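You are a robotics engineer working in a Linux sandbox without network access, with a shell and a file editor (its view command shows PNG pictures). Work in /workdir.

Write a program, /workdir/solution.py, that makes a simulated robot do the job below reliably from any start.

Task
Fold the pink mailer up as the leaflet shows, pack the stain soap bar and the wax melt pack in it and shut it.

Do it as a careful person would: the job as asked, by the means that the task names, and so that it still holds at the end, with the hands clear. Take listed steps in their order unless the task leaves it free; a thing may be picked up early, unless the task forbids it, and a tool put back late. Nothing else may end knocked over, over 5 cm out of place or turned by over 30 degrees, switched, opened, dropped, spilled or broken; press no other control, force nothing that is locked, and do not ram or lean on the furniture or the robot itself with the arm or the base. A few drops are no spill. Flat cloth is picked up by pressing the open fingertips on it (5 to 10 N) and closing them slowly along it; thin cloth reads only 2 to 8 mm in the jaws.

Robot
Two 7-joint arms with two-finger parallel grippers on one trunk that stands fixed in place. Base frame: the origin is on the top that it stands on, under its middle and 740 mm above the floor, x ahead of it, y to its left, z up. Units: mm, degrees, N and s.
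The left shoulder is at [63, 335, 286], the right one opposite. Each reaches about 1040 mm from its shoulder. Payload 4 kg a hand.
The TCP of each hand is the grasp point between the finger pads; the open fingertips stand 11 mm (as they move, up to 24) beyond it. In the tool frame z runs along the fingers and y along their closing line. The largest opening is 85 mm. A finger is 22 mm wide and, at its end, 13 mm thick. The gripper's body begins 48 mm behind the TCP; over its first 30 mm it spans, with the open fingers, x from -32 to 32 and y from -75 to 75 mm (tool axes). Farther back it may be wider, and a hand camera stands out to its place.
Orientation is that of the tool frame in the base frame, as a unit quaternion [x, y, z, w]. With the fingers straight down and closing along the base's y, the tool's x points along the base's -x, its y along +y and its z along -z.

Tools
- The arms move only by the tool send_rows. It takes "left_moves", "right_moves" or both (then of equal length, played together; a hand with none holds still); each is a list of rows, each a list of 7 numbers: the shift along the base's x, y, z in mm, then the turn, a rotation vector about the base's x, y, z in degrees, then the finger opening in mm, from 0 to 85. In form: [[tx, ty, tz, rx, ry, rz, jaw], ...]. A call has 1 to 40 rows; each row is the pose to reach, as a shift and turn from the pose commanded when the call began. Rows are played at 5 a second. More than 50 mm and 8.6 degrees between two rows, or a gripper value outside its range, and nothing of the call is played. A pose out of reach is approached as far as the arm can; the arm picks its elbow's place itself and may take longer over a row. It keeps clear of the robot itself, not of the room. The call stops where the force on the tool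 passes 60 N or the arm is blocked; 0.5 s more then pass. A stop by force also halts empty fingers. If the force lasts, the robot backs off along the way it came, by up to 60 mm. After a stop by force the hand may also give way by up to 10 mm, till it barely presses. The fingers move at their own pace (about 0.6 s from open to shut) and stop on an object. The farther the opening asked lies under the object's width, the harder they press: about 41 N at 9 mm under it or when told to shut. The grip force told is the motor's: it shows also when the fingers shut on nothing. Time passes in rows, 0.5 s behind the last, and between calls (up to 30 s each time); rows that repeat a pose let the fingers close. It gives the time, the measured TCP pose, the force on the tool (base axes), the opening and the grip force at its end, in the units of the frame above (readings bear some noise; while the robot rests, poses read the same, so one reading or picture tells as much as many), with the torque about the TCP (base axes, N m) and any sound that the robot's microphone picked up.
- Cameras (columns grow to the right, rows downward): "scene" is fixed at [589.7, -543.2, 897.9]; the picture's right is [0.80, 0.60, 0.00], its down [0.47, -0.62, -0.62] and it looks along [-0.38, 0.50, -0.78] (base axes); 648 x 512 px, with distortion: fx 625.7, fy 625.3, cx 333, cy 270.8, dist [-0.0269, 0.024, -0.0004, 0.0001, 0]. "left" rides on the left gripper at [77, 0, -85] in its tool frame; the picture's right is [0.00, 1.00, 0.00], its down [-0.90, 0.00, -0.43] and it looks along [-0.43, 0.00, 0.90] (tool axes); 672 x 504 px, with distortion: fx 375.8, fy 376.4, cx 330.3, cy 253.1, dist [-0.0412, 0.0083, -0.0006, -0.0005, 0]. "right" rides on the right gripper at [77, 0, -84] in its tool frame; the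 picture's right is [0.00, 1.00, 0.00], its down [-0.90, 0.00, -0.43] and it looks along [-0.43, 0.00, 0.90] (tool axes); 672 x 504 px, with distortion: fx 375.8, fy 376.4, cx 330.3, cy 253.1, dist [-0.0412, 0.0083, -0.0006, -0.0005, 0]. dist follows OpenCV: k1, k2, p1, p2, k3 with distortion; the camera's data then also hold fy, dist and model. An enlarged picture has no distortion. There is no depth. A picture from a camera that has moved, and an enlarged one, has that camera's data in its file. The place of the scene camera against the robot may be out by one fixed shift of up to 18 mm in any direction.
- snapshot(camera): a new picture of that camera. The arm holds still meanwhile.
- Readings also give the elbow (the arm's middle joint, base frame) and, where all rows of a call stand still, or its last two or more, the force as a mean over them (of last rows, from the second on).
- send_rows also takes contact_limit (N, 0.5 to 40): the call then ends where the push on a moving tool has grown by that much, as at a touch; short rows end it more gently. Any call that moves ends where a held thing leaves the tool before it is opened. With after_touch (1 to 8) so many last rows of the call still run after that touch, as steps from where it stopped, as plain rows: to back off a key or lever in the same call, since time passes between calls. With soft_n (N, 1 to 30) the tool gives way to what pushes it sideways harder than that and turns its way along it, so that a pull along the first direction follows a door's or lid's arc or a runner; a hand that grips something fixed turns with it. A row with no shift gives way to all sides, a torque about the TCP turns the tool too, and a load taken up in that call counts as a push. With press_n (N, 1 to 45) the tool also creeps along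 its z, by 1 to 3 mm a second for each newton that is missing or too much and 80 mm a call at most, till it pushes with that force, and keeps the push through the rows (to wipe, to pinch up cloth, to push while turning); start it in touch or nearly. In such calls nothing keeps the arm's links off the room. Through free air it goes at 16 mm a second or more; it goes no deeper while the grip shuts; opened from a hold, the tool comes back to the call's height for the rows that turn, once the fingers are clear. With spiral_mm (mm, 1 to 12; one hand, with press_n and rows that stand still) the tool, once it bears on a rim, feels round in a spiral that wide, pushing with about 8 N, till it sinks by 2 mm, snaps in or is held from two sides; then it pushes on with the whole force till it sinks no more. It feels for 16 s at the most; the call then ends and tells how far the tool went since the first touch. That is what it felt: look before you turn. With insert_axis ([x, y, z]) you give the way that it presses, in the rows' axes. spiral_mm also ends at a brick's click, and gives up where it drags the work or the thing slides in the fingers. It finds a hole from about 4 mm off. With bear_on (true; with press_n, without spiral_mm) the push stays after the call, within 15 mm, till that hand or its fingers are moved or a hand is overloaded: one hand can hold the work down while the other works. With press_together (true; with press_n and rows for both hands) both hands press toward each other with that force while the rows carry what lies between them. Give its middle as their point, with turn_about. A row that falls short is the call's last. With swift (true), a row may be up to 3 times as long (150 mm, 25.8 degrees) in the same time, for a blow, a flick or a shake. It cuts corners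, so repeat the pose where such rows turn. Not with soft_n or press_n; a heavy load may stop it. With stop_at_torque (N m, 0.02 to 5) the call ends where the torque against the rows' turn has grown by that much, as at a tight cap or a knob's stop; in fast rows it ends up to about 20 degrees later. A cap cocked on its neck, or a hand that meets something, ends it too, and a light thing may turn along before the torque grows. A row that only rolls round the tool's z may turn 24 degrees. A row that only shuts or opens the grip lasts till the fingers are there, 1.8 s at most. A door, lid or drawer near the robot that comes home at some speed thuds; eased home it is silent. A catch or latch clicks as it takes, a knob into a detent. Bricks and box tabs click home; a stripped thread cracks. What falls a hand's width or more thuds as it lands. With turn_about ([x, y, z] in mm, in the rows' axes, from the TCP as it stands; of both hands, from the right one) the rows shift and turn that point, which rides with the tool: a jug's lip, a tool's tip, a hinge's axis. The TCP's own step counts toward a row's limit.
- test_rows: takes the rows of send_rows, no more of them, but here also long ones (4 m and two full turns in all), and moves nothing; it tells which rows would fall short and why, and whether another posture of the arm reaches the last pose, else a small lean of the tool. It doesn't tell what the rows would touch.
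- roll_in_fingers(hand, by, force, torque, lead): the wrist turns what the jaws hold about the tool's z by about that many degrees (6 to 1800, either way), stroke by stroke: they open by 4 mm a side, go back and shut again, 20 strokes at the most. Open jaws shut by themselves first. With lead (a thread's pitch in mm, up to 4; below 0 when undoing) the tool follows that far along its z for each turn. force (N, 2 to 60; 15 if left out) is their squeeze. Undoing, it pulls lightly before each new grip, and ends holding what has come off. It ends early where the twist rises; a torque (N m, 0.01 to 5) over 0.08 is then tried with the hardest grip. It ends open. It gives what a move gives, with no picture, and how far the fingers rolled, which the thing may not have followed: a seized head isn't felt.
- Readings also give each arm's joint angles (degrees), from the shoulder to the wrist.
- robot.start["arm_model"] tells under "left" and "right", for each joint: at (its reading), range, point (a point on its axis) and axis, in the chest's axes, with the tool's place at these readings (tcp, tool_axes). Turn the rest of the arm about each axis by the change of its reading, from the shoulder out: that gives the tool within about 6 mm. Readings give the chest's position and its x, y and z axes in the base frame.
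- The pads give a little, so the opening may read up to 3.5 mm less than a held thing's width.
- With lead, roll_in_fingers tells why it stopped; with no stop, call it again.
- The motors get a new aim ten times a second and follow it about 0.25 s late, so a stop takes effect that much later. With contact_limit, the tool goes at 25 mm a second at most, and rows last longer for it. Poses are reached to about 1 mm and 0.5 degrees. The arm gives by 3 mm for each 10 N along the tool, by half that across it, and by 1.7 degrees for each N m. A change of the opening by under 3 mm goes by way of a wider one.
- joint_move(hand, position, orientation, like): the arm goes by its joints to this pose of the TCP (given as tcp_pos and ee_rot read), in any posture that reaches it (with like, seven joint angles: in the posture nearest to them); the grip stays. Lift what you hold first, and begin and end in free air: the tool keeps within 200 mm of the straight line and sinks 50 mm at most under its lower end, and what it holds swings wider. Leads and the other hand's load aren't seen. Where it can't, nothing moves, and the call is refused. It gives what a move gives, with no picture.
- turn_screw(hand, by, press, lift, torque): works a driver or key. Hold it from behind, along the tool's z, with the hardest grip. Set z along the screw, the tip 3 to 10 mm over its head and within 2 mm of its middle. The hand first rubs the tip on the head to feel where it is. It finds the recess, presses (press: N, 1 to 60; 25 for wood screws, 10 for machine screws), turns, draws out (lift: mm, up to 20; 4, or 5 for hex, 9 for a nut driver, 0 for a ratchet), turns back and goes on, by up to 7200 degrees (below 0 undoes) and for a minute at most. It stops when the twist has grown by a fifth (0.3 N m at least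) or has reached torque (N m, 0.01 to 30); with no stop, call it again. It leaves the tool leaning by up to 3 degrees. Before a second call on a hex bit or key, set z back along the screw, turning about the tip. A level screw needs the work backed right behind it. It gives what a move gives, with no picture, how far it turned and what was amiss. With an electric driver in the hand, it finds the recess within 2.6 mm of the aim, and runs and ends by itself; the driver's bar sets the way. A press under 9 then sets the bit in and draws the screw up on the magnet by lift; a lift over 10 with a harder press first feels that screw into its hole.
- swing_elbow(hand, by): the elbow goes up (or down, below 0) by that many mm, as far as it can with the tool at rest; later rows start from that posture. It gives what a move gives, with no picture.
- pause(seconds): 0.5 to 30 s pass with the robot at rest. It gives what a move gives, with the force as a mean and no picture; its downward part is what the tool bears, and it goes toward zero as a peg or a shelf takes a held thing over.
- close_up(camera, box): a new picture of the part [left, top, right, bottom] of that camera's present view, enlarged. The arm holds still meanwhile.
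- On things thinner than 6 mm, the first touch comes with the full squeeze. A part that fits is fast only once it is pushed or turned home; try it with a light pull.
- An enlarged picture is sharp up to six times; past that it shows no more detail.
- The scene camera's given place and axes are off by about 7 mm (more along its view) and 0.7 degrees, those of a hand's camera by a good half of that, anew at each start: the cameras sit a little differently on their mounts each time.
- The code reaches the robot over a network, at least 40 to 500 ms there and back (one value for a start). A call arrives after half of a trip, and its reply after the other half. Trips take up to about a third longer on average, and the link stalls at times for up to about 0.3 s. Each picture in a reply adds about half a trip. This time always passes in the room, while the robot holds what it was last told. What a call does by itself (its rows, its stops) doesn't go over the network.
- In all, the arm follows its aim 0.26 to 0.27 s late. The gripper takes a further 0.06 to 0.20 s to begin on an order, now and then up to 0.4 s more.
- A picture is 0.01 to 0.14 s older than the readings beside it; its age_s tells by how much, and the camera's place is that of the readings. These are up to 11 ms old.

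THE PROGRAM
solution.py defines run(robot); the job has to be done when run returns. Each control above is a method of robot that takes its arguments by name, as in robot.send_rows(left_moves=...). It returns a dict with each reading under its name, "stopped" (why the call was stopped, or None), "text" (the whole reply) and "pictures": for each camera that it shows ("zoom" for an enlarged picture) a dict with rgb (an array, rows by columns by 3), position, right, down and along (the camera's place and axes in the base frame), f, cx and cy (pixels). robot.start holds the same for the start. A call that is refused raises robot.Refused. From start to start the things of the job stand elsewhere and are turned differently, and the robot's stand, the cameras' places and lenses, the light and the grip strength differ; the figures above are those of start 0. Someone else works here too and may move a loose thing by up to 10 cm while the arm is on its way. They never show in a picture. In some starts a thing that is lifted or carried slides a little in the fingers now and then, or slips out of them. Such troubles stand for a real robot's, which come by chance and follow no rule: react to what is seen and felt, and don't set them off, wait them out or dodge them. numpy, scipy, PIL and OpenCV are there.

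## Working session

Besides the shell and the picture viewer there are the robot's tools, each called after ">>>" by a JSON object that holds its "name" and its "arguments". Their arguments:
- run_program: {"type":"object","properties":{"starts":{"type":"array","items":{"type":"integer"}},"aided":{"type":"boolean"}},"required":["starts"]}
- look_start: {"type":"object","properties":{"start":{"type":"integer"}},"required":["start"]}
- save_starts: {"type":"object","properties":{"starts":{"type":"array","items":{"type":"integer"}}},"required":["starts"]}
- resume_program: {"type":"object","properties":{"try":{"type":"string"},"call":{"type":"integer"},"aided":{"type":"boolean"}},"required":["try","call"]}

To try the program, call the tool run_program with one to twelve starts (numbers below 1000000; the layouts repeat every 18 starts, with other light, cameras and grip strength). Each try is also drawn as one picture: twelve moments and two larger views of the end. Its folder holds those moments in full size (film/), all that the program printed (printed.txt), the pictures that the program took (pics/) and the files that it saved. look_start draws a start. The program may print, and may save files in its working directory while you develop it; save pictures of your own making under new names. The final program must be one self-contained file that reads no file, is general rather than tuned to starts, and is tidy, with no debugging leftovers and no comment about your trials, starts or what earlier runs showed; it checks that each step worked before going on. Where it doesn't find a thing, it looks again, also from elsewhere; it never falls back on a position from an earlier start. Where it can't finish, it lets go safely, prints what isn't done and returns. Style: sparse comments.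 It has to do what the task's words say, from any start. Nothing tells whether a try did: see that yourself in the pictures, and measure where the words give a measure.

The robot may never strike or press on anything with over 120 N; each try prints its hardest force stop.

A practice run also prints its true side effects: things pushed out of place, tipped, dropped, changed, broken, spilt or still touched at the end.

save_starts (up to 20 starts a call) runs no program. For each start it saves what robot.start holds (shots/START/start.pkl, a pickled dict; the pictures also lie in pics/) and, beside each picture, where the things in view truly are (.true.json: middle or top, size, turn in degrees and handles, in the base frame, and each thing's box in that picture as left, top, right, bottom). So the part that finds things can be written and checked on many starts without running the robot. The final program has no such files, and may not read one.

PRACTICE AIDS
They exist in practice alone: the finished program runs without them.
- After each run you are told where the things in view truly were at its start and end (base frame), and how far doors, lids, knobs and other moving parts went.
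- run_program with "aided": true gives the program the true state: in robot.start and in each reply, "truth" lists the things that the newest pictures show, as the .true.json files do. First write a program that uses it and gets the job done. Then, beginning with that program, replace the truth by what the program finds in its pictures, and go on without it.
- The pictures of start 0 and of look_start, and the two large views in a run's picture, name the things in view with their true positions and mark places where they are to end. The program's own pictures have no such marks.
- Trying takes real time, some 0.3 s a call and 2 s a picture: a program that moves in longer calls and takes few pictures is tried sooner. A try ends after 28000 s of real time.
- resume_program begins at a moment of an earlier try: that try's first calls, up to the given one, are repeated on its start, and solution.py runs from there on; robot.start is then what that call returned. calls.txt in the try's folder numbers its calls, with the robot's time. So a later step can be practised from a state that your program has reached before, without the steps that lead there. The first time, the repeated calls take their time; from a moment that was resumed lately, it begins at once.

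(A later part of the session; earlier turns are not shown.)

```bash
cd /workdir; cat dev/fake.py; cat dry2.sh dry.sh; cat b.sh; wc -l src/*
```

```text
"""Dry run: a robot that follows its rows exactly, with the looks stubbed. usage: fake.py LAYOUT [room.pkl]"""
import sys, os, pickle, json, glob, copy
n = int(sys.argv[1]); os.makedirs(f'/tmp/fake/{n}', exist_ok=True); os.chdir(f'/tmp/fake/{n}')
__name__ = '__main__'
exec(open('/workdir/solution.py').read())
class Fake:
    class Refused(Exception): pass
    def __init__(s, n):
        s.start = pickle.load(open(f'/workdir/shots/{n}/start.pkl', 'rb')); s.T = {}
        for f in glob.glob(f'/workdir/shots/{n}/pics/*.true.json'):
            d = json.load(open(f)); s.T.update({t['name']: t for t in (d if isinstance(d, list) else d.get('things', d))})
        s.s = dict(s.start); s.n = 0
    def reply(s):
        s.s['stopped'] = None; s.s['text'] = 'heard: click'; return copy.copy(s.s)
    def send_rows(s, **kw):
        s.n += 1; P = {}
        for h in HANDS:
            rows = kw.get(h + '_moves'); p, R, j = J.arms.aim[h]
            if not rows: P[h] = [(p, R, j)] * 40; continue
            assert len(rows) <= 40
            a = np.array([[0] * 7] + rows); assert (np.linalg.norm(np.diff(a[:, :3], axis=0), axis=1) <= 50).all(); assert 0 <= a[:, 6].min() and a[:, 6].max() <= 85
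            P[h] = [(p + r[:3], turn(r[3:6]) @ R, r[6]) for r in a[1:]]
            p, R, j = P[h][-1]
            s.s[h + '_tcp_pos'], s.s[h + '_ee_rot'], s.s[h + '_grip_width'] = p, Rotation.from_matrix(R).as_quat(), max(j, 3)
            s.s[h + '_joint angles'] = posture(h, P[h][-1]); s.s[h + '_elbow'] = upright_elbow(h, P[h][-1])
            Q = stacked(P[h]); d = norm(wrist(h, Q)); q7 = posture(h, Q)[:, 6]; c, r = arm_balls(h, Q); cl = J.planner.room.clearance((c[:, :-3], r[:-3])).min()
            if d.min() < 241 or d.max() > 716 or np.abs(q7).max() > 172 or cl < 0: print(f'  {s.n} {h[0]} d {d.min():.0f}..{d.max():.0f} q7 {np.abs(q7).max():.0f} room {cl:.0f}', who())
        m = min(gap(arm_balls('left', a), arm_balls('right', b)) for a, b in zip(P['left'], P['right']))
        if m < -3: print(' ', s.n, 'gap', round(m), who())
        s.s['clock'] += 0.5 + 0.2 * max(len(kw.get(h + '_moves') or []) for h in HANDS)
        return s.reply()
    def joint_move(s, **k): return s.reply()
    def pause(s, seconds): return s.reply()
def who(): return [f.name for f in traceback.extract_stack() if f.name not in ('go', 'call', 'send_rows', 'who', 'move', 'logged', 'fold', 'steps', 'run', '<module>', 'handle')][-3:]
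class Ten(np.ndarray):
    def __matmul__(s, o): return 10.0
Hand.force = property(lambda s: np.array([0, 0, 10.]).view(Ten)); Hand.carries = lambda s: True
def survey(s):
    global J; J = s
    if len(sys.argv) > 2:
        room = Room.__new__(Room); room.edge, f, states, aim = pickle.load(open(sys.argv[2], 'rb')); room.field = np.minimum(np.float32(f), stand_field())
        for t, st in zip(s.planner.things, states): t.state = st
        for h in HANDS: s.arms.aim[h] = aim[h]; R.s.update({h + '_tcp_pos': aim[h][0], h + '_ee_rot': Rotation.from_matrix(aim[h][1]).as_quat(), h + '_joint angles': posture(h, aim[h]), h + '_elbow': upright_elbow(h, aim[h])}); s.arms.state = R.reply()
    else:
        for t in s.planner.things: t.state[:3] = *R.T[t.name]['centre'][:2], R.T[t.name]['yaw']
        k = {1: 1, 17: 1, 7: 7, 6: 6, 11: 14, 14: 14}.get(n)
        if k: room = pickle.load(open(f'/tmp/room{k}.pkl', 'rb'))[0]
        else:
            tb = grid(range(-100, 336 if n in (8, 12) else 376, 6), range(-700, 700, 6), [0]); fl = grid(range(200, 1500, 12), range(-1500, 1500, 12), [-740])
            room = Room([(tb, UP), (fl, np.array([400, 0, 740.]))], joined(*map(s.arms.body, HANDS)), joined(*[t.balls() for t in s.planner.things]))
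        s.planner.room = room
def look(s, folds=()): s.mailer.state = s.mailer.per_panel(dict(folds), s.mailer.state)
Job.survey, Job.look, Job.picture, Job.find = survey, look, lambda s, c: None, lambda *a, **k: True
_say = Dbg.say
def say(s, *a):
    _say(s, *a)
    if a[0] in ('PLAN cpu', 'LETGO', 'FAILED', 'CRASH'): print(*a)
Dbg.say = say
_park = Job.park
def park(s, g): a = g.state[:3].round(); _park(s, g); print('  park', g.colour, a, g.state[:3].round())
Job.park = park
_pc = Job.plan_carry
_slide = Planner.slide
def slide(s, *a): p, c = _slide(s, *a); SL.append(round(c)); return p, c
def pc(s, *a):
    global SL; SL = []; r = _pc(s, *a)
    if min(SL) > 250: print('  carry', a[1], r[0].name, r[1], SL)
    return r
Planner.slide, Job.plan_carry = slide, pc
R = Fake(n); print('==== layout', n); run(R)
#!/bin/bash
# dry2.sh RUN_startN ... : dry runs in the rooms of real runs
cd /workdir; export OMP_NUM_THREADS=1 OPENBLAS_NUM_THREADS=1
echo "$@" | tr ' ' '\n' | xargs -P2 -I{} sh -c 'r={}; python3 dev/fake.py $(( ${r##*start} % 18 )) /workdir/runs/$r/room.pkl > /tmp/fake_$r.txt 2>&1'
for n in "$@"; do sed -e "s/[]'[]//g" -e 's/travel, travel/travel/' -e 's/\.0,/,/g' /tmp/fake_$n.txt | cut -c1-230 | head -${N:-12}; done
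#!/bin/bash
cd /workdir; export OMP_NUM_THREADS=1 OPENBLAS_NUM_THREADS=1
echo "$@" | tr ' ' '\n' | xargs -P2 -I{} sh -c 'python3 dev/fake.py {} > /tmp/fake_{}.txt 2>&1'
for n in "$@"; do grep -v "^PLAN" /tmp/fake_$n.txt | sed -e "s/[]'[]//g" -e 's/travel, travel/travel/' | cut -c1-130 | head -${N:-12}; done
#!/bin/bash
cd /workdir; for f in "$@"; do cat src/${f}_*.py; echo; echo; done > solution.py; python3 -m py_compile solution.py
   347 src/a_core.py
   266 src/b_see.py
   266 src/c_plan.py
   375 src/d_fold.py
   593 src/e_job.py
   143 src/w_dbg.py
  1990 total
```

```bash
cd /workdir; sed -i 's/^        s.planner.room = room$/    s.planner.room = room/' dev/fake.py; cat src/e_job.py
```

```text
# ---------------------------------------------------------------- the job

IN_FRONT = np.array([300, 0, 90])
AROUND = [(560, 330), (80, 520), (120, 150), (380, 680)]
GOOD_DOUBT = np.r_[10, 10, 12, 0, 0, 0, 0]


def apart(a, b):
    """How far two places differ, a degree counting as three mm."""
    difference = (np.asarray(a) - b)[..., :3]
    return norm(difference[..., :2]) + 3 * np.abs(wrap(difference[..., 2]))


class Job:
    def __init__(self, robot):
        self.arms, self.eyes = Arms(robot), Eyes()
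        self.mailer = Thing("pink mailer", "pink", mailer_panels(), 3)
        self.goods = [block("stain soap bar", "green", 85, 50, 19), block("wax melt pack", "purple", 90, 50, 20)]
        self.planner = Planner(self.arms, [self.mailer, *self.goods])
        self.hands = left, right = [Hand(name, self.planner) for name in HANDS]
        left.other, right.other = right, left
        self.stations, self.swept, self.carrier, self.creased, self.packed = {}, NOTHING, None, set(), []
        self.traction, self.unpinched = 0.7, 0

    # ------------------------------------------------------------ looking

    def picture(self, camera):
        shot = self.arms.call("snapshot", camera=camera)["pictures"][camera]
        return Picture(camera, shot, joined(STAND, *map(self.arms.body, HANDS)))

    def watch(self, hands, spot, height=300, roll=None):
        """Takes the best placed of these hands to where its camera looks down on this spot."""
        def wish(x, y, z, heading, turned):
            miss = vec(x, y) - (0.35 * z - 45)[:, None] * vec(cos(heading), sin(heading)) - spot[:2]
            return norm(miss) ** 2 / 40 + (z - height) ** 2 / 8 + (0 if roll is None else (turned - roll) ** 2 / 5)

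        alone, standing = len(hands) > 1, self.planner.standing()
        goals = [(*self.planner.free_pose(h, wish, standing if alone else joined(standing, self.arms.body(OTHER[h]))), h) for h in hands]
        goal, _, hand = min(goals, key=lambda option: option[1])
        self.planner.travel(hand, goal, goal[0][2], alone=alone)

    def survey(self):
        """Maps the room, finds the three things, and finds from the flat mailer how the cameras sit."""
        def scan(hand):
            pictures.append(self.picture(hand))
            p, R, jaw = self.arms.aim[hand]
            steps = [(p + shift * R[:, 1], R, jaw) for shift in (50, -50)]
            self.arms.go({hand: [max(steps, key=lambda pose: self.planner.spare(hand, pose, self.arms.body(OTHER[hand])))]}, rest=1)
            clouds.append((stereo(pictures[-1], self.picture(hand)), pictures[-1].position))

        clouds, visited = [(NOTHING[0], UP)], joined(*map(self.arms.body, HANDS))
        self.planner.room = Room(clouds, visited)
        for spots in ([None, *AROUND[:2]], AROUND[::-1]):
            pictures = []
            for spot in spots:
                for hand in HANDS:
                    if spot:
                        self.watch([hand], np.array(spot) * [1, SIGN[hand]], 320)
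                    scan(hand)
                pictures.append(self.picture("scene"))
                self.planner.room = Room(clouds, visited)
            self.eyes.spot(self.mailer, pictures)
            middle = self.mailer.frame.world(vec(0, 50, 0))
            for hand in sorted(HANDS, key=lambda h: SIGN[h] * middle[1]):
                waiting = self.arms.aim[hand]
                for roll in (100, 0, -100):
                    self.watch([hand], middle, 290, roll * SIGN[hand])
                    scan(hand)
                self.planner.travel(hand, waiting, 290)
            self.eyes.spot(self.mailer, pictures)
            if self.eyes.refine(self.mailer, pictures, np.r_[20, 20, 5, 0 * self.mailer.state[3:]], True)[0] > 0.8:
                break
        else:
            raise Failed("the pink mailer was not found")
        for good in self.goods:
            if not self.find(good, pictures):
                self.seek(good)
        self.planner.room = Room(clouds, visited, joined(*[thing.balls() for thing in self.planner.things]))

    def find(self, good, pictures, nearby=False):
        if nearby:
            self.eyes.match(good, pictures, GOOD_DOUBT)
        else:
            self.eyes.spot(good, pictures)
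        share, doubt = self.eyes.refine(good, pictures, GOOD_DOUBT)
        return share > 0.5 and doubt[:2].max() < 4

    def seek(self, good):
        """Looks for a good from above where it was last, and then all around."""
        for spot in [good.state[:2].copy(), *[np.array([x, s * y]) for x, y in AROUND for s in (1, -1)]]:
            self.watch(HANDS, spot, 240)
            if self.find(good, [self.picture(camera) for camera in CAMERAS]):
                return
        raise Failed(f"the {good.name} was not found")

    def look(self, folds=()):
        """Finds the mailer again. folds are the angles that the last step should have left."""
        mailer, folds = self.mailer, dict(folds)
        before, expected = mailer.state, mailer.per_panel(folds, mailer.state)
        springy = {panel: 3 for panel in ("front", "back", "lid", "flap", "left wing", "right wing") if mailer[panel]}
        doubt = mailer.per_panel({**springy, **dict.fromkeys(folds, 12)}, np.r_[8, 8, 3, 0 * before[3:]])
        folded, moved = np.r_[1.5, 1.5, 0.5, np.maximum(1.5 * doubt, 7 * (before != 0))[3:]], np.r_[40, 40, 10, doubt[3:]]
        for attempt in range(4):
            pictures, fits = [self.picture(camera) for camera in CAMERAS], []
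            for spreads in ([doubt], [folded], [moved, doubt]):
                mailer.state = expected
                for spread in spreads:
                    self.eyes.match(mailer, pictures, spread, before)
                fits.append((*self.eyes.refine(mailer, pictures, np.maximum(doubt, spread)), mailer.state))
                if fits[-1][0] > 0.85:
                    break
            share, left, mailer.state = max(fits, key=lambda fit: fit[0])
            if share > 0.74 - 0.04 * attempt and left[:2].max() < 2:
                return pictures
            free = [hand for hand in self.hands if not hand.hold and self.arms.state[hand.name + "_grasp_force"] < 5 and hand.pose[0][2] > 80]
            if attempt and free:
                self.watch([free[attempt % len(free)].name], mailer.frame.origin, 280)
        raise Failed("the pink mailer was not recognised")

    # ------------------------------------------------------------ placing the mailer

    def card(self, *shapes):
        flat = 0 * self.mailer.state
        return thinned((np.array([self.mailer.outline(self.mailer.per_panel(shape, flat)) for shape in shapes]), np.array(5.0)), 28)

    def loose_goods(self):
        return joined(NOTHING, *[good.balls() for good in self.goods if good not in self.packed])

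    def roles(self, places, step):
        """The cost of a step at these places with either hand leading."""
        return np.array([sum(self.planner.strain(places, hand if leading else OTHER[hand], poses, hold) for leading, poses, hold in STAGES[step])
                         for hand in HANDS])

    def leader(self, step, place=None):
        return self.hands[self.roles([self.mailer.state[:3] if place is None else place], step).argmin()]

    def station_cost(self, name):
        steps, shapes, rests = STATIONS[name]
        card = self.card(*shapes)
        return lambda places: self.planner.crowding(places, card, rests) + sum(self.roles(places, step).min(0) for step in steps)

    def plan_front(self):
        """Where and with which hand the front wall is lifted, the finger's poses at its edge, and the other hand's hold."""
        def place_cost(places):
            frames = Frame(*columns(places))
            pinches = [planner.spare(hand, frames.place(stacked([front_pinch(heading)(d, 6, jaw) for d, jaw in ((14, 70), (0, 0))]), SIGN[hand])).min(-1)
                       for hand, heading in product(HANDS, (0, 180))]
            way = np.max([planner.crowding(here + (places - here) * share, blank, rests) for share in (0.3, 0.6, 1)], 0)
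            way_out = gap((frames.world(wall[0]) + vec([[0], [60], [120]], 0, 0)[:, None], wall[1]), STAND).min(0)
            return (squeeze(np.max(pinches, 0)) + planner.crowding(places, wall, rests) + squeeze(way_out)
                    + 3 * np.maximum(way - planner.crowding([here], blank, rests), 0) + 1.5 * apart(places, here))

        def hands_cost(hand, points):
            heading, u, hold_u, hold_heading, *lean = points[:, 3:].T
            frames, at = Frame(*points[:, :3].T), front_edge(u, heading)
            first, last = (frames.place(at(*spot), hand.side) for spot in ((70, 0), (-16, 26)))
            hold = frames.place(tip(hold_u, 25, 3, hold_heading, lean), -hand.side)
            spares = [planner.spare(hand.name, first), planner.spare(hand.name, last), *[planner.spare(hand.other.name, raised(hold, up)) for up in (0, 60)]]
            return (squeeze(np.array(spares)).sum(0) + 3 * squeeze(between(arm_balls(hand.name, last), arm_balls(hand.other.name, hold)), 12)
                    + 10 * squeeze(20 - np.abs(np.abs(u) - 50), 0) + (u + hold_u) ** 2 / 60 + norm(vec(*lean)) ** 2 / 8
                    + squeeze(planner.room.support(first[0]), 10) / 10)

        planner, here, rests = self.planner, self.mailer.state[:3], [(0, 25)]
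        blank, wall = self.card({}), self.card({"front": 60}, {"front": 110})
        wall = tuple(part[wall[0][:, 2] > 10] for part in wall)
        options = grid((-90, 90), (-40, 40), [0], (80, -100), (-12, 12), [12])
        for shifts in ([0], range(-300, 301, 50)):
            places = here + grid(shifts, shifts, shifts) * [1, 1, 0.35]
            starts = [[*place, *option] for place in places[place_cost(places).argsort()[:150]] for option in options]
            spread = np.r_[np.array([25, 25, 8]) * (len(shifts) > 1), 0, 15, 20, 35, 6, 5]
            plans = [(*search(lambda x: place_cost(x[:, :3]) + hands_cost(hand, x), starts, spread, 14), hand) for hand in self.hands]
            (*place, heading, u, hold_u, hold_heading, lean_u, lean_v), least, hand = min(plans, key=lambda plan: plan[1])
            if least < 500:
                break
        return np.array(place), hand, front_edge(u, heading), tip(hold_u, 25, 3, hold_heading, (lean_u, lean_v))

    def plan_carry(self, start, station, shape, avoid):
        """The hand, the heading of its pinch on the front wall, and the mailer's way to this station."""
        goal, plans = self.stations[station], []
        wanted = self.carrier or (self.leader("back", goal), 180)
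        for hand, heading in [wanted, *[option for option in product(self.hands, (180, 0)) if option != wanted]]:
            at = front_pinch(heading)
            path, cost = self.planner.slide(hand.name, at(0, 6, 0), start, goal, self.card({**shape, "front": 90}), avoid)
            if self.carrier != (hand, heading):
                cost += squeeze(self.planner.spare(hand.name, Frame(*start).place(at(14, 12, 70), hand.side)))
            plans.append((cost + 200 * bool(plans), hand, heading, path))
            if plans[0][0] < 300:
                break
        return min(plans, key=lambda plan: plan[0])[1:]

    def plan(self):
        """Chooses the stations, and notes what the card and the hands will sweep on the way."""
        def best_place(near, *names):
            places = np.r_[grid(range(230, 480, 35), range(-400, 401, 40), range(20, 170, 18)), [near]]
            return search(lambda x: sum(costs[name](x) for name in names) + 0.7 * apart(x, near), places, (20, 25, 8), 14, 40, 5)[0]

        costs = {name: self.station_cost(name) for name in STATIONS}
        bench = IN_FRONT
        for names in (["walls", "ears", "sides"], ["tilt"], ["bend", "shut"]):
            shared = best_place(bench, *names)
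            for name in names:
                self.stations[name] = shared if costs[name]([shared]) < 100 or len(names) == 1 else best_place(shared, name)
            bench = self.stations["sides"]
        start, bodies = self.plan_front()[0], [self.mailer.balls()]
        for (name, (steps, shapes, _)), shape in zip(STATIONS.items(), ({}, {"back": 55}, {"back": 72}, {"back": 72}, TRAY, TRAY)):
            hand, heading, path = self.plan_carry(start, name, shape, NOTHING)
            frames, start, card = Frame(*columns(path)), self.stations[name], self.card(shape)
            bodies += [(frames.world(card[0]), card[1]), hand_balls(frames.place(front_pinch(heading)(14, 6, 70), hand.side))]
            poses = stacked([pose for step in steps for _, poses, hold in STAGES[step] for pose in (*poses, hold)])
            bodies += [hand_balls(Frame(*start).place(poses, side)) for side in (1, -1)]
        self.swept = joined(*map(thinned, bodies))

    def drag(self, goal):
        """Draws the flat mailer toward this place under two fingertips, allowing for their slipping on it."""
        here = self.mailer.state[:3].copy()
        way = np.r_[goal[:2] - here[:2], wrap(goal[2] - here[2])]
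        path = here + way * np.linspace(0, min(1 / self.traction, 150 / apart(goal, here)), 8)[:, None]
        options = grid((-170, -60, 0, 60, 170), (0, 90, 180, 240), range(0, 360, 45))
        options = options[(np.abs(options[:, 0]) < 100) | (options[:, 1] == 0)]
        u, v, heading = options.T
        frames = Frame(*columns(path))
        costs = [(squeeze(self.planner.spare(hand, frames.place(tip(u, v, 3, heading))))
                  + squeeze(self.planner.room.support(frames.world(vec(u, v, 0))))).max(0)
                 + np.abs(wrap(here[2] + heading - bearing(self.arms.aim[hand][1][:, 0]))) / 10 for hand in HANDS]
        costs = costs[0][:, None] + costs[1] + squeeze(norm(options[:, None, :2] - options[:, :2]), 250) / 12
        pairs = np.unravel_index(costs.ravel().argsort()[:1000], costs.shape)
        arms = [arm_balls(hand, Frame(*columns(path[::7])).place(tip(u[k], v[k], 3, heading[k]))) for hand, k in zip(HANDS, pairs)]
        best = (costs[pairs] + squeeze(between(*arms), 30).max(0)).argmin()
        grips = {hand: tip(u[k[best]], v[k[best]], 3, heading[k[best]]) for hand, k in zip(HANDS, pairs)}
        for hand, grip in grips.items():
            self.planner.travel(hand, raised(self.mailer.frame.place(grip), 10), 100, alone=hand == "left")
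        paths = {hand: [reachable(hand, Frame(*place).place(raised(grip, -7))) for place in path] for hand, grip in grips.items()}
        trouble = self.arms.go({hand: poses[:1] for hand, poses in paths.items()}, step=6, rest=1) or self.arms.go(paths, step=7, rest=1)
        require(not self.arms.go({hand: [reachable(hand, raised(self.arms.aim[hand], 105))] for hand in HANDS}), "the hands could not be lifted")
        self.mailer.state[:3] = here + (path[-1] - here) * (0.25 if trouble else 0.8 * self.traction)
        self.look()
        self.traction = np.clip(apart(self.mailer.state[:3], here) / apart(path[-1], here), 0.25, 0.7)

    def take(self, hand, heading):
        """Pinches the front wall with this hand."""
< truncated lines 241-265 >
...t(self.mailer.index)[1:]}
        hand, heading, path = self.plan_carry(self.mailer.state[:3], station, shape, self.loose_goods())
        self.take(hand, heading)
        path += (self.mailer.state[:3] - path[0]) * np.linspace(1, 0, len(path))[:, None]
        poses, card = Frame(*path.T).place(hand.aim, hand.side), self.card(shape)
        swept = [arm_balls(hand.name, raised(opened(poses, 85), up)) for up in (0, 90)] + [(Frame(*columns(path)).world(card[0]), card[1])]
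        self.planner.make_way(hand.other.name, joined(*map(thinned, swept)))
        trouble = self.arms.go({hand.name: unstacked(reachable(hand.name, poses))}, step=40)
        self.mailer.state[:3] = min(path, key=lambda place: norm(Frame(*place).place(front_pinch(heading)(0, 6, 0), hand.side)[0] - self.arms.pose(hand.name)[0]))
        require(not trouble and hand.pinches(), "the mailer was lost on its way")
        self.look()

    # ------------------------------------------------------------ moving the goods

    def grasp_costs(self, places, grips, avoid):
        poses = opened(Frame(*columns(places)).place(grips), 78)
        return np.array([squeeze(self.planner.spare(hand, poses, avoid)) + squeeze(self.planner.spare(hand, raised(poses, 55), avoid))
                         + norm(poses[0] - SHOULDER[hand]) / 5 for hand in HANDS])

    def plan_grasp(self, good, box=None):
        """The cost, the hand, its grip in the good's frame and its lean; with the box's state, for a grip that can be lowered into it."""
        way, lean, aside = grid((0, 180), *((range(-30, 36, 5), (-8, 0, 8)) if box is None else (range(10, 26, 5), [0]))).T
        grips = tip(0, 0, 9 + np.abs(aside) / 3, way, (lean * cos(way), aside), 50)
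        avoid = joined(self.planner.standing(good, self.mailer), self.mailer.balls(box))
        costs = self.grasp_costs(good.state[:3], grips, tuple(part[avoid[0][:, 2] > 8] for part in avoid)) + (lean - 18) ** 2 / 10 + aside ** 2
        h, k = np.unravel_index(costs.argmin(), costs.shape)
        return costs[h, k], self.hands[h], (grips[0][k], grips[1][k], 0), lean[k]

    def pick(self, good, packing):
        for _ in range(3):
            _, hand, grip, lean = self.plan_grasp(good, self.mailer.state if packing else None)
            planned, above = good.state.copy(), opened(raised(good.frame.place(grip), 55), 78)
            self.planner.travel(hand.name, above, 90, alone=True)
            if not self.find(good, [self.picture(hand.name)], nearby=True):
                good.state = planned
                self.seek(good)
            elif apart(good.state, planned) < 40:
                break
        else:
            raise Failed(f"the {good.name} did not stay in its place")
        pose = hand.mailer.frame.seen_from(opened(good.frame.place(grip), 78), hand.side)
        hand.move(raised(pose, 40))
        hand.move(pose, step=5, contact_limit=10)
        hand.grip(0)
        hand.move(raised(hand.aim, 35), carrying=True)
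        require(hand.carries(), f"the {good.name} was not caught")
        return hand, grip, lean

    def park(self, good):
        """Sets a good down out of the way, where it can be picked up for packing."""
        def cost(places):
            down = self.grasp_costs(places, stacked([grip]), standing)[HANDS.index(hand.name), :, 0]
            up = self.grasp_costs(places, later, joined(others, tray)).min((0, 2))
            near = gap((vec(*places.T[:2], 10)[:, None], np.array([50.0])), joined(self.swept, others))
            return down + up + 2 * squeeze(near, 45) + self.planner.crowding(places, shape, [(45, 45), (-45, -45), (45, -45), (-45, 45)]) + norm(places[:, :2] - good.state[:2]) / 4

        hand, grip, _ = self.pick(good, False)
        standing, others = self.planner.standing(good), self.planner.standing(good, self.mailer)
        tray, shape = self.mailer.balls(self.finished_tray()), good.balls(np.r_[0, 0, 0, good.state[3:]])
        later = tip(0, 0, 9, np.array([0, 180]), (np.array([18, -18]), 0), 50)
        place = search(cost, grid(range(0, 600, 50), range(-700, 701, 50), range(0, 360, 60)), (30, 30, 25))[0]
        pose = Frame(*place).place(grip)
        self.planner.travel(hand.name, raised(pose, 30), 50, good, alone=True)
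        good.state[:3] = place
        self.set_down(hand, hand.mailer.frame.seen_from(raised(pose, -1), hand.side), 75, 55)
        require(self.find(good, [self.picture(hand.name), self.picture("scene")], nearby=True), f"the {good.name} was lost")

    def set_down(self, hand, pose, jaw, then_up):
        require(hand.carries(), "a good slid out of the fingers")
        hand.move(raised(pose, 26), carrying=True)
        self.arms.go({hand.name: [hand.world(pose)]}, step=5, rest=1, carrying=True, contact_limit=12)
        hand.grip(jaw)
        hand.move(raised(hand.aim, then_up))

    def finished_tray(self):
        return self.mailer.per_panel(TRAY, np.r_[self.stations["bend"], 0 * self.mailer.state[3:]])

    def clear(self, good):
        if gap(good.balls(), self.swept) < 8 or self.plan_grasp(good, self.finished_tray())[0] > 500:
            self.park(good)

    def inside(self, good):
        u, v, _ = self.mailer.frame.local(good.frame.origin)
        return abs(u) < 80 and abs(v) < 50

    def pack(self, good):
        if self.inside(good):
            return
        if self.plan_grasp(good, self.mailer.state)[0] > 700:
            self.park(good)
        hand, _, lean = self.pick(good, True)
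        side = -np.sign(self.mailer.frame.local(self.packed[0].frame.origin)[0]) * hand.side if self.packed else 1
        hand.travel(in_slot(side, 105, lean), 100, load=good, alone=True)
        good.state[:3] = *hand.world(in_slot(side, 14, 0))[0][:2], self.mailer.state[2] + 90
        self.look()
        hand.move(in_slot(side, 105, lean), carrying=True)
        self.set_down(hand, in_slot(side, 14, lean), 57, 100)
        require(self.find(good, self.look(), nearby=True) and self.inside(good), f"the {good.name} is not in the mailer")

    # ------------------------------------------------------------ the leaflet's steps

    def raise_front(self):
        for _ in range(12):
            place, hand, at, hold = self.plan_front()
            if apart(place, self.mailer.state[:3]) > 1:
                self.drag(place)
                continue
            hand.other.travel(raised(hold, 60), 120, alone=True)
            hand.travel(at(90, 80), 120)
            self.look()
            if apart(place, self.mailer.state[:3]) < 25:
                place = self.mailer.state[:3].copy()
                hand.other.bear(hold, 35, 0, (0, -8))
                self.look()
                if apart(place, self.mailer.state[:3]) < 20:
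                    break
                hand.other.lift(90)
        else:
            raise Failed("the mailer could not be put where its front wall is in reach")
        if self.mailer["front"] < 12:
            lift_edge(hand, at, 62, 0, (16, 19))
        push_over(hand, at, 62, 16)
        hand.other.lift(90)

    def raise_back(self):
        for _ in range(2):
            self.bring("tilt")
            self.take(self.leader("back"), 180)
        tilt_floor(self.carrier[0])

    def hold_strip(self, hand):
        """This hand holds its side's strip down; the other lets go and looks on."""
        if self.carrier and self.carrier[0] is hand:
            self.hold_strip(hand.other)
        if not hand.hold:
            hand.bear(STRIP_HOLD, 38, 120)
            self.release()
            if hand.other.hold:
                hand.other.lift()
            hand.other.travel(LOOKOUT, 100)
            self.look()

    def square_walls(self):
        self.bring("walls")
        hand = self.leader("walls")
        self.hold_strip(hand.other)
        if self.mailer["back"] < 66:
            overbend_back(hand)
        overbend_front(hand)
        hand.travel(LOOKOUT, 100)

    def turn_ears(self, hand):
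        self.bring("ears")
        self.hold_strip(hand.other)
        fold_ears(hand)
        hand.travel(LOOKOUT, 100)

    def first_side(self, hand):
        if hand not in self.creased:
            self.bring("sides")
            if self.carrier:
                self.hold_strip(self.carrier[0].other)
            hand.other.bear(FLOOR_HOLD, 35, pull=(-6, 0))
            if hand.hold:
                hand.lift()
            hand.travel(LOOKOUT, 100)
            self.look()
            crease_side(hand)
            self.creased.add(hand)
            hand.other.lift(90)
            self.look({f"{hand.name} outer": 45, f"{hand.name} top": 45, f"{hand.name} inner": 8})
            clamp_walls(hand.other)
            self.look({"front": 88, "back": 88})
            free_side(hand)
        else:
            hand.travel(tip(215, 0, 135, -90, (20, -5), 55), 135)
            clamp_walls(hand.other)
        self.lock_side(hand)
        hand.other.lift(50)
        hand.other.travel(LOOKOUT, 100)

    def second_side(self, hand):
        if hand not in self.creased:
            hand.other.bear(WALL_HOLD, 32, 85)
            flatten_ears(hand)
            hand.other.bear(INNER_HOLD, 35, 85, (-6, 0))
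            hand.travel(LOOKOUT, 100)
            self.look({f"{hand.name} {wall} ear": 90 for wall in ("front", "back")})
            crease_side(hand)
            self.creased.add(hand)
            free_side(hand)
        else:
            hand.travel(tip(215, 0, 135, -90, (20, -5), 55), 135)
        hand.other.bear(WALL_HOLD, 25, 85)
        self.lock_side(hand)
        self.end_holds(60)
        for each in self.hands:
            each.travel(LOOKOUT, 100)

    def lock_side(self, hand):
        self.look({f"{hand.name} outer": 45, f"{hand.name} top": 28, f"{hand.name} inner": 22})
        self.arms.heard = ""
        roll_side(hand)
        self.look({f"{hand.name} {panel}": TRAY[panel.split()[-1]] for panel in ("outer", "top", "inner", "front ear", "back ear")})
        require(self.mailer[hand.name + " outer"] > 80, "a side sprang open")
        hand.bear(SEAT_HOLD, 36, 85)
        require("click" in self.arms.heard, "the tabs of a side did not click home")

    def place_tray(self, station):
        self.bring(station)
        self.release()

    def hold_corner(self, hand):
        if not hand.hold:
            if hand.other.hold:
                hand.other.lift(50)
            hand.other.travel(raised(LOOKOUT, 60), 100, alone=True)
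            hand.bear(CORNER_HOLD, 25)
            self.look()

    def bend_wing(self, hand):
        self.hold_corner(hand.other)
        fold_wing(hand)
        hand.move(raised(LOOKOUT, 80))

    def bend_flap(self, hand):
        self.hold_corner(hand.other)
        fold_flap(hand)
        hand.other.lift(50)
        hand.other.move(tip(170, -45, 120, -90, (8, -20)))

    def shut(self):
        tuck_wings(self.hands)
        self.look({"lid": 52, "wing": 88})
        tuck_flap(self.leader("tuck"))
        for hand in self.hands:
            hand.travel(raised(LOOKOUT, 40), 160)
        self.arms.call("pause", seconds=3)

    # ------------------------------------------------------------ the whole

    def let_go(self):
        """Opens the fingers where they hold something and draws both hands up."""
        self.carrier = None
        for hand in HANDS:
            p, R, jaw = self.arms.pose(hand)
            if jaw > 40 and self.arms.state[hand + "_grasp_force"] > 5 and self.planner.room.support(p) > 30:
                self.arms.go({hand: [(p * [1, 1, 0] + 20 * UP, R, 0)]}, step=5, carrying=True, contact_limit=8)
                p, R, jaw = self.arms.pose(hand)
            jaw = min(jaw + 20, 85) if jaw > 1.5 else 0
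            self.arms.go({hand: [(p, R, jaw)]}, rest=1)
            back = p - 40 * R[:, 2], R, jaw
            self.arms.go({hand: [reachable(hand, pose) for pose in (back, raised(back, max(120 - back[0][2], 0)))]}, step=15)
            self.arms.aim[hand] = opened(self.arms.pose(hand), jaw)
        for hand in self.hands:
            hand.hold, hand.strain = None, np.zeros(3)

    def fold(self, step, folds, slack, *args):
        """Repeats a step till its panels stand within slack of these angles."""
        for _ in range(3):
            try:
                step(*args)
                self.look(folds)
                if all(self.mailer[panel] > angle - slack for panel, angle in folds.items()):
                    return
                trouble = Failed("the card sprang back")
            except Failed as failure:
                trouble = failure
                self.let_go()
                self.look({panel: (self.mailer[panel] + angle) / 2 for panel, angle in folds.items()})
        raise trouble

    def handle(self, step, good):
        for tries_left in (3, 2, 1, 0):
            try:
                return step(good)
            except Failed:
                if not tries_left:
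                    raise
                self.let_go()
                self.look()
                self.seek(good)

    def steps(self):
        """Does the job, and names each part before it begins."""
        yield "finding the things"
        self.survey()
        self.plan()
        yield "making room for the mailer"
        for good in self.goods:
            self.handle(self.clear, good)
        yield "raising the front and the back wall"
        self.fold(self.raise_front, {"front": 52}, 16)
        self.fold(self.raise_back, {"back": 55}, 17)
        self.fold(self.square_walls, {"front": 75, "back": 75}, 11)
        yield "turning the ears in"
        first = self.leader("walls")
        for hand in (first, first.other):
            self.fold(self.turn_ears, {f"{hand.name} {wall} ear": 68 for wall in ("front", "back")}, 22, hand)
        yield "rolling the side walls"
        first = self.leader("sides", self.stations["sides"])
        for step, hand in ((self.first_side, first), (self.second_side, first.other)):
            self.fold(step, {f"{hand.name} outer": 90, "front": 86, "back": 86}, 12, hand)
        yield "packing the goods"
        self.fold(self.place_tray, {}, 0, "bend")
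        for good in self.goods:
            self.handle(self.pack, good)
            self.packed.append(good)
            self.planner.things.remove(good)
        yield "folding the wings and the tuck flap"
        self.fold(self.place_tray, {}, 0, "bend")
        last = self.leader("flap")
        for hand in (last.other, last):
            self.fold(self.bend_wing, {f"{hand.name} wing": 51}, 20, hand)
        self.fold(self.bend_flap, {"flap": 47, "lid": 7}, 20, last)
        yield "shutting the lid"
        self.fold(self.place_tray, {}, 0, "shut")
        self.fold(self.shut, {"lid": 90, "flap": 88, "back": 90}, 8)


def run(robot):
    job, part = Job(robot), None
    try:
        for part in job.steps():
            print(part)
        print("The mailer is packed and shut.")
    except (Failed, robot.Refused) as trouble:
        job.let_go()
        print(f"Not done from {part} on: {trouble}.")
```

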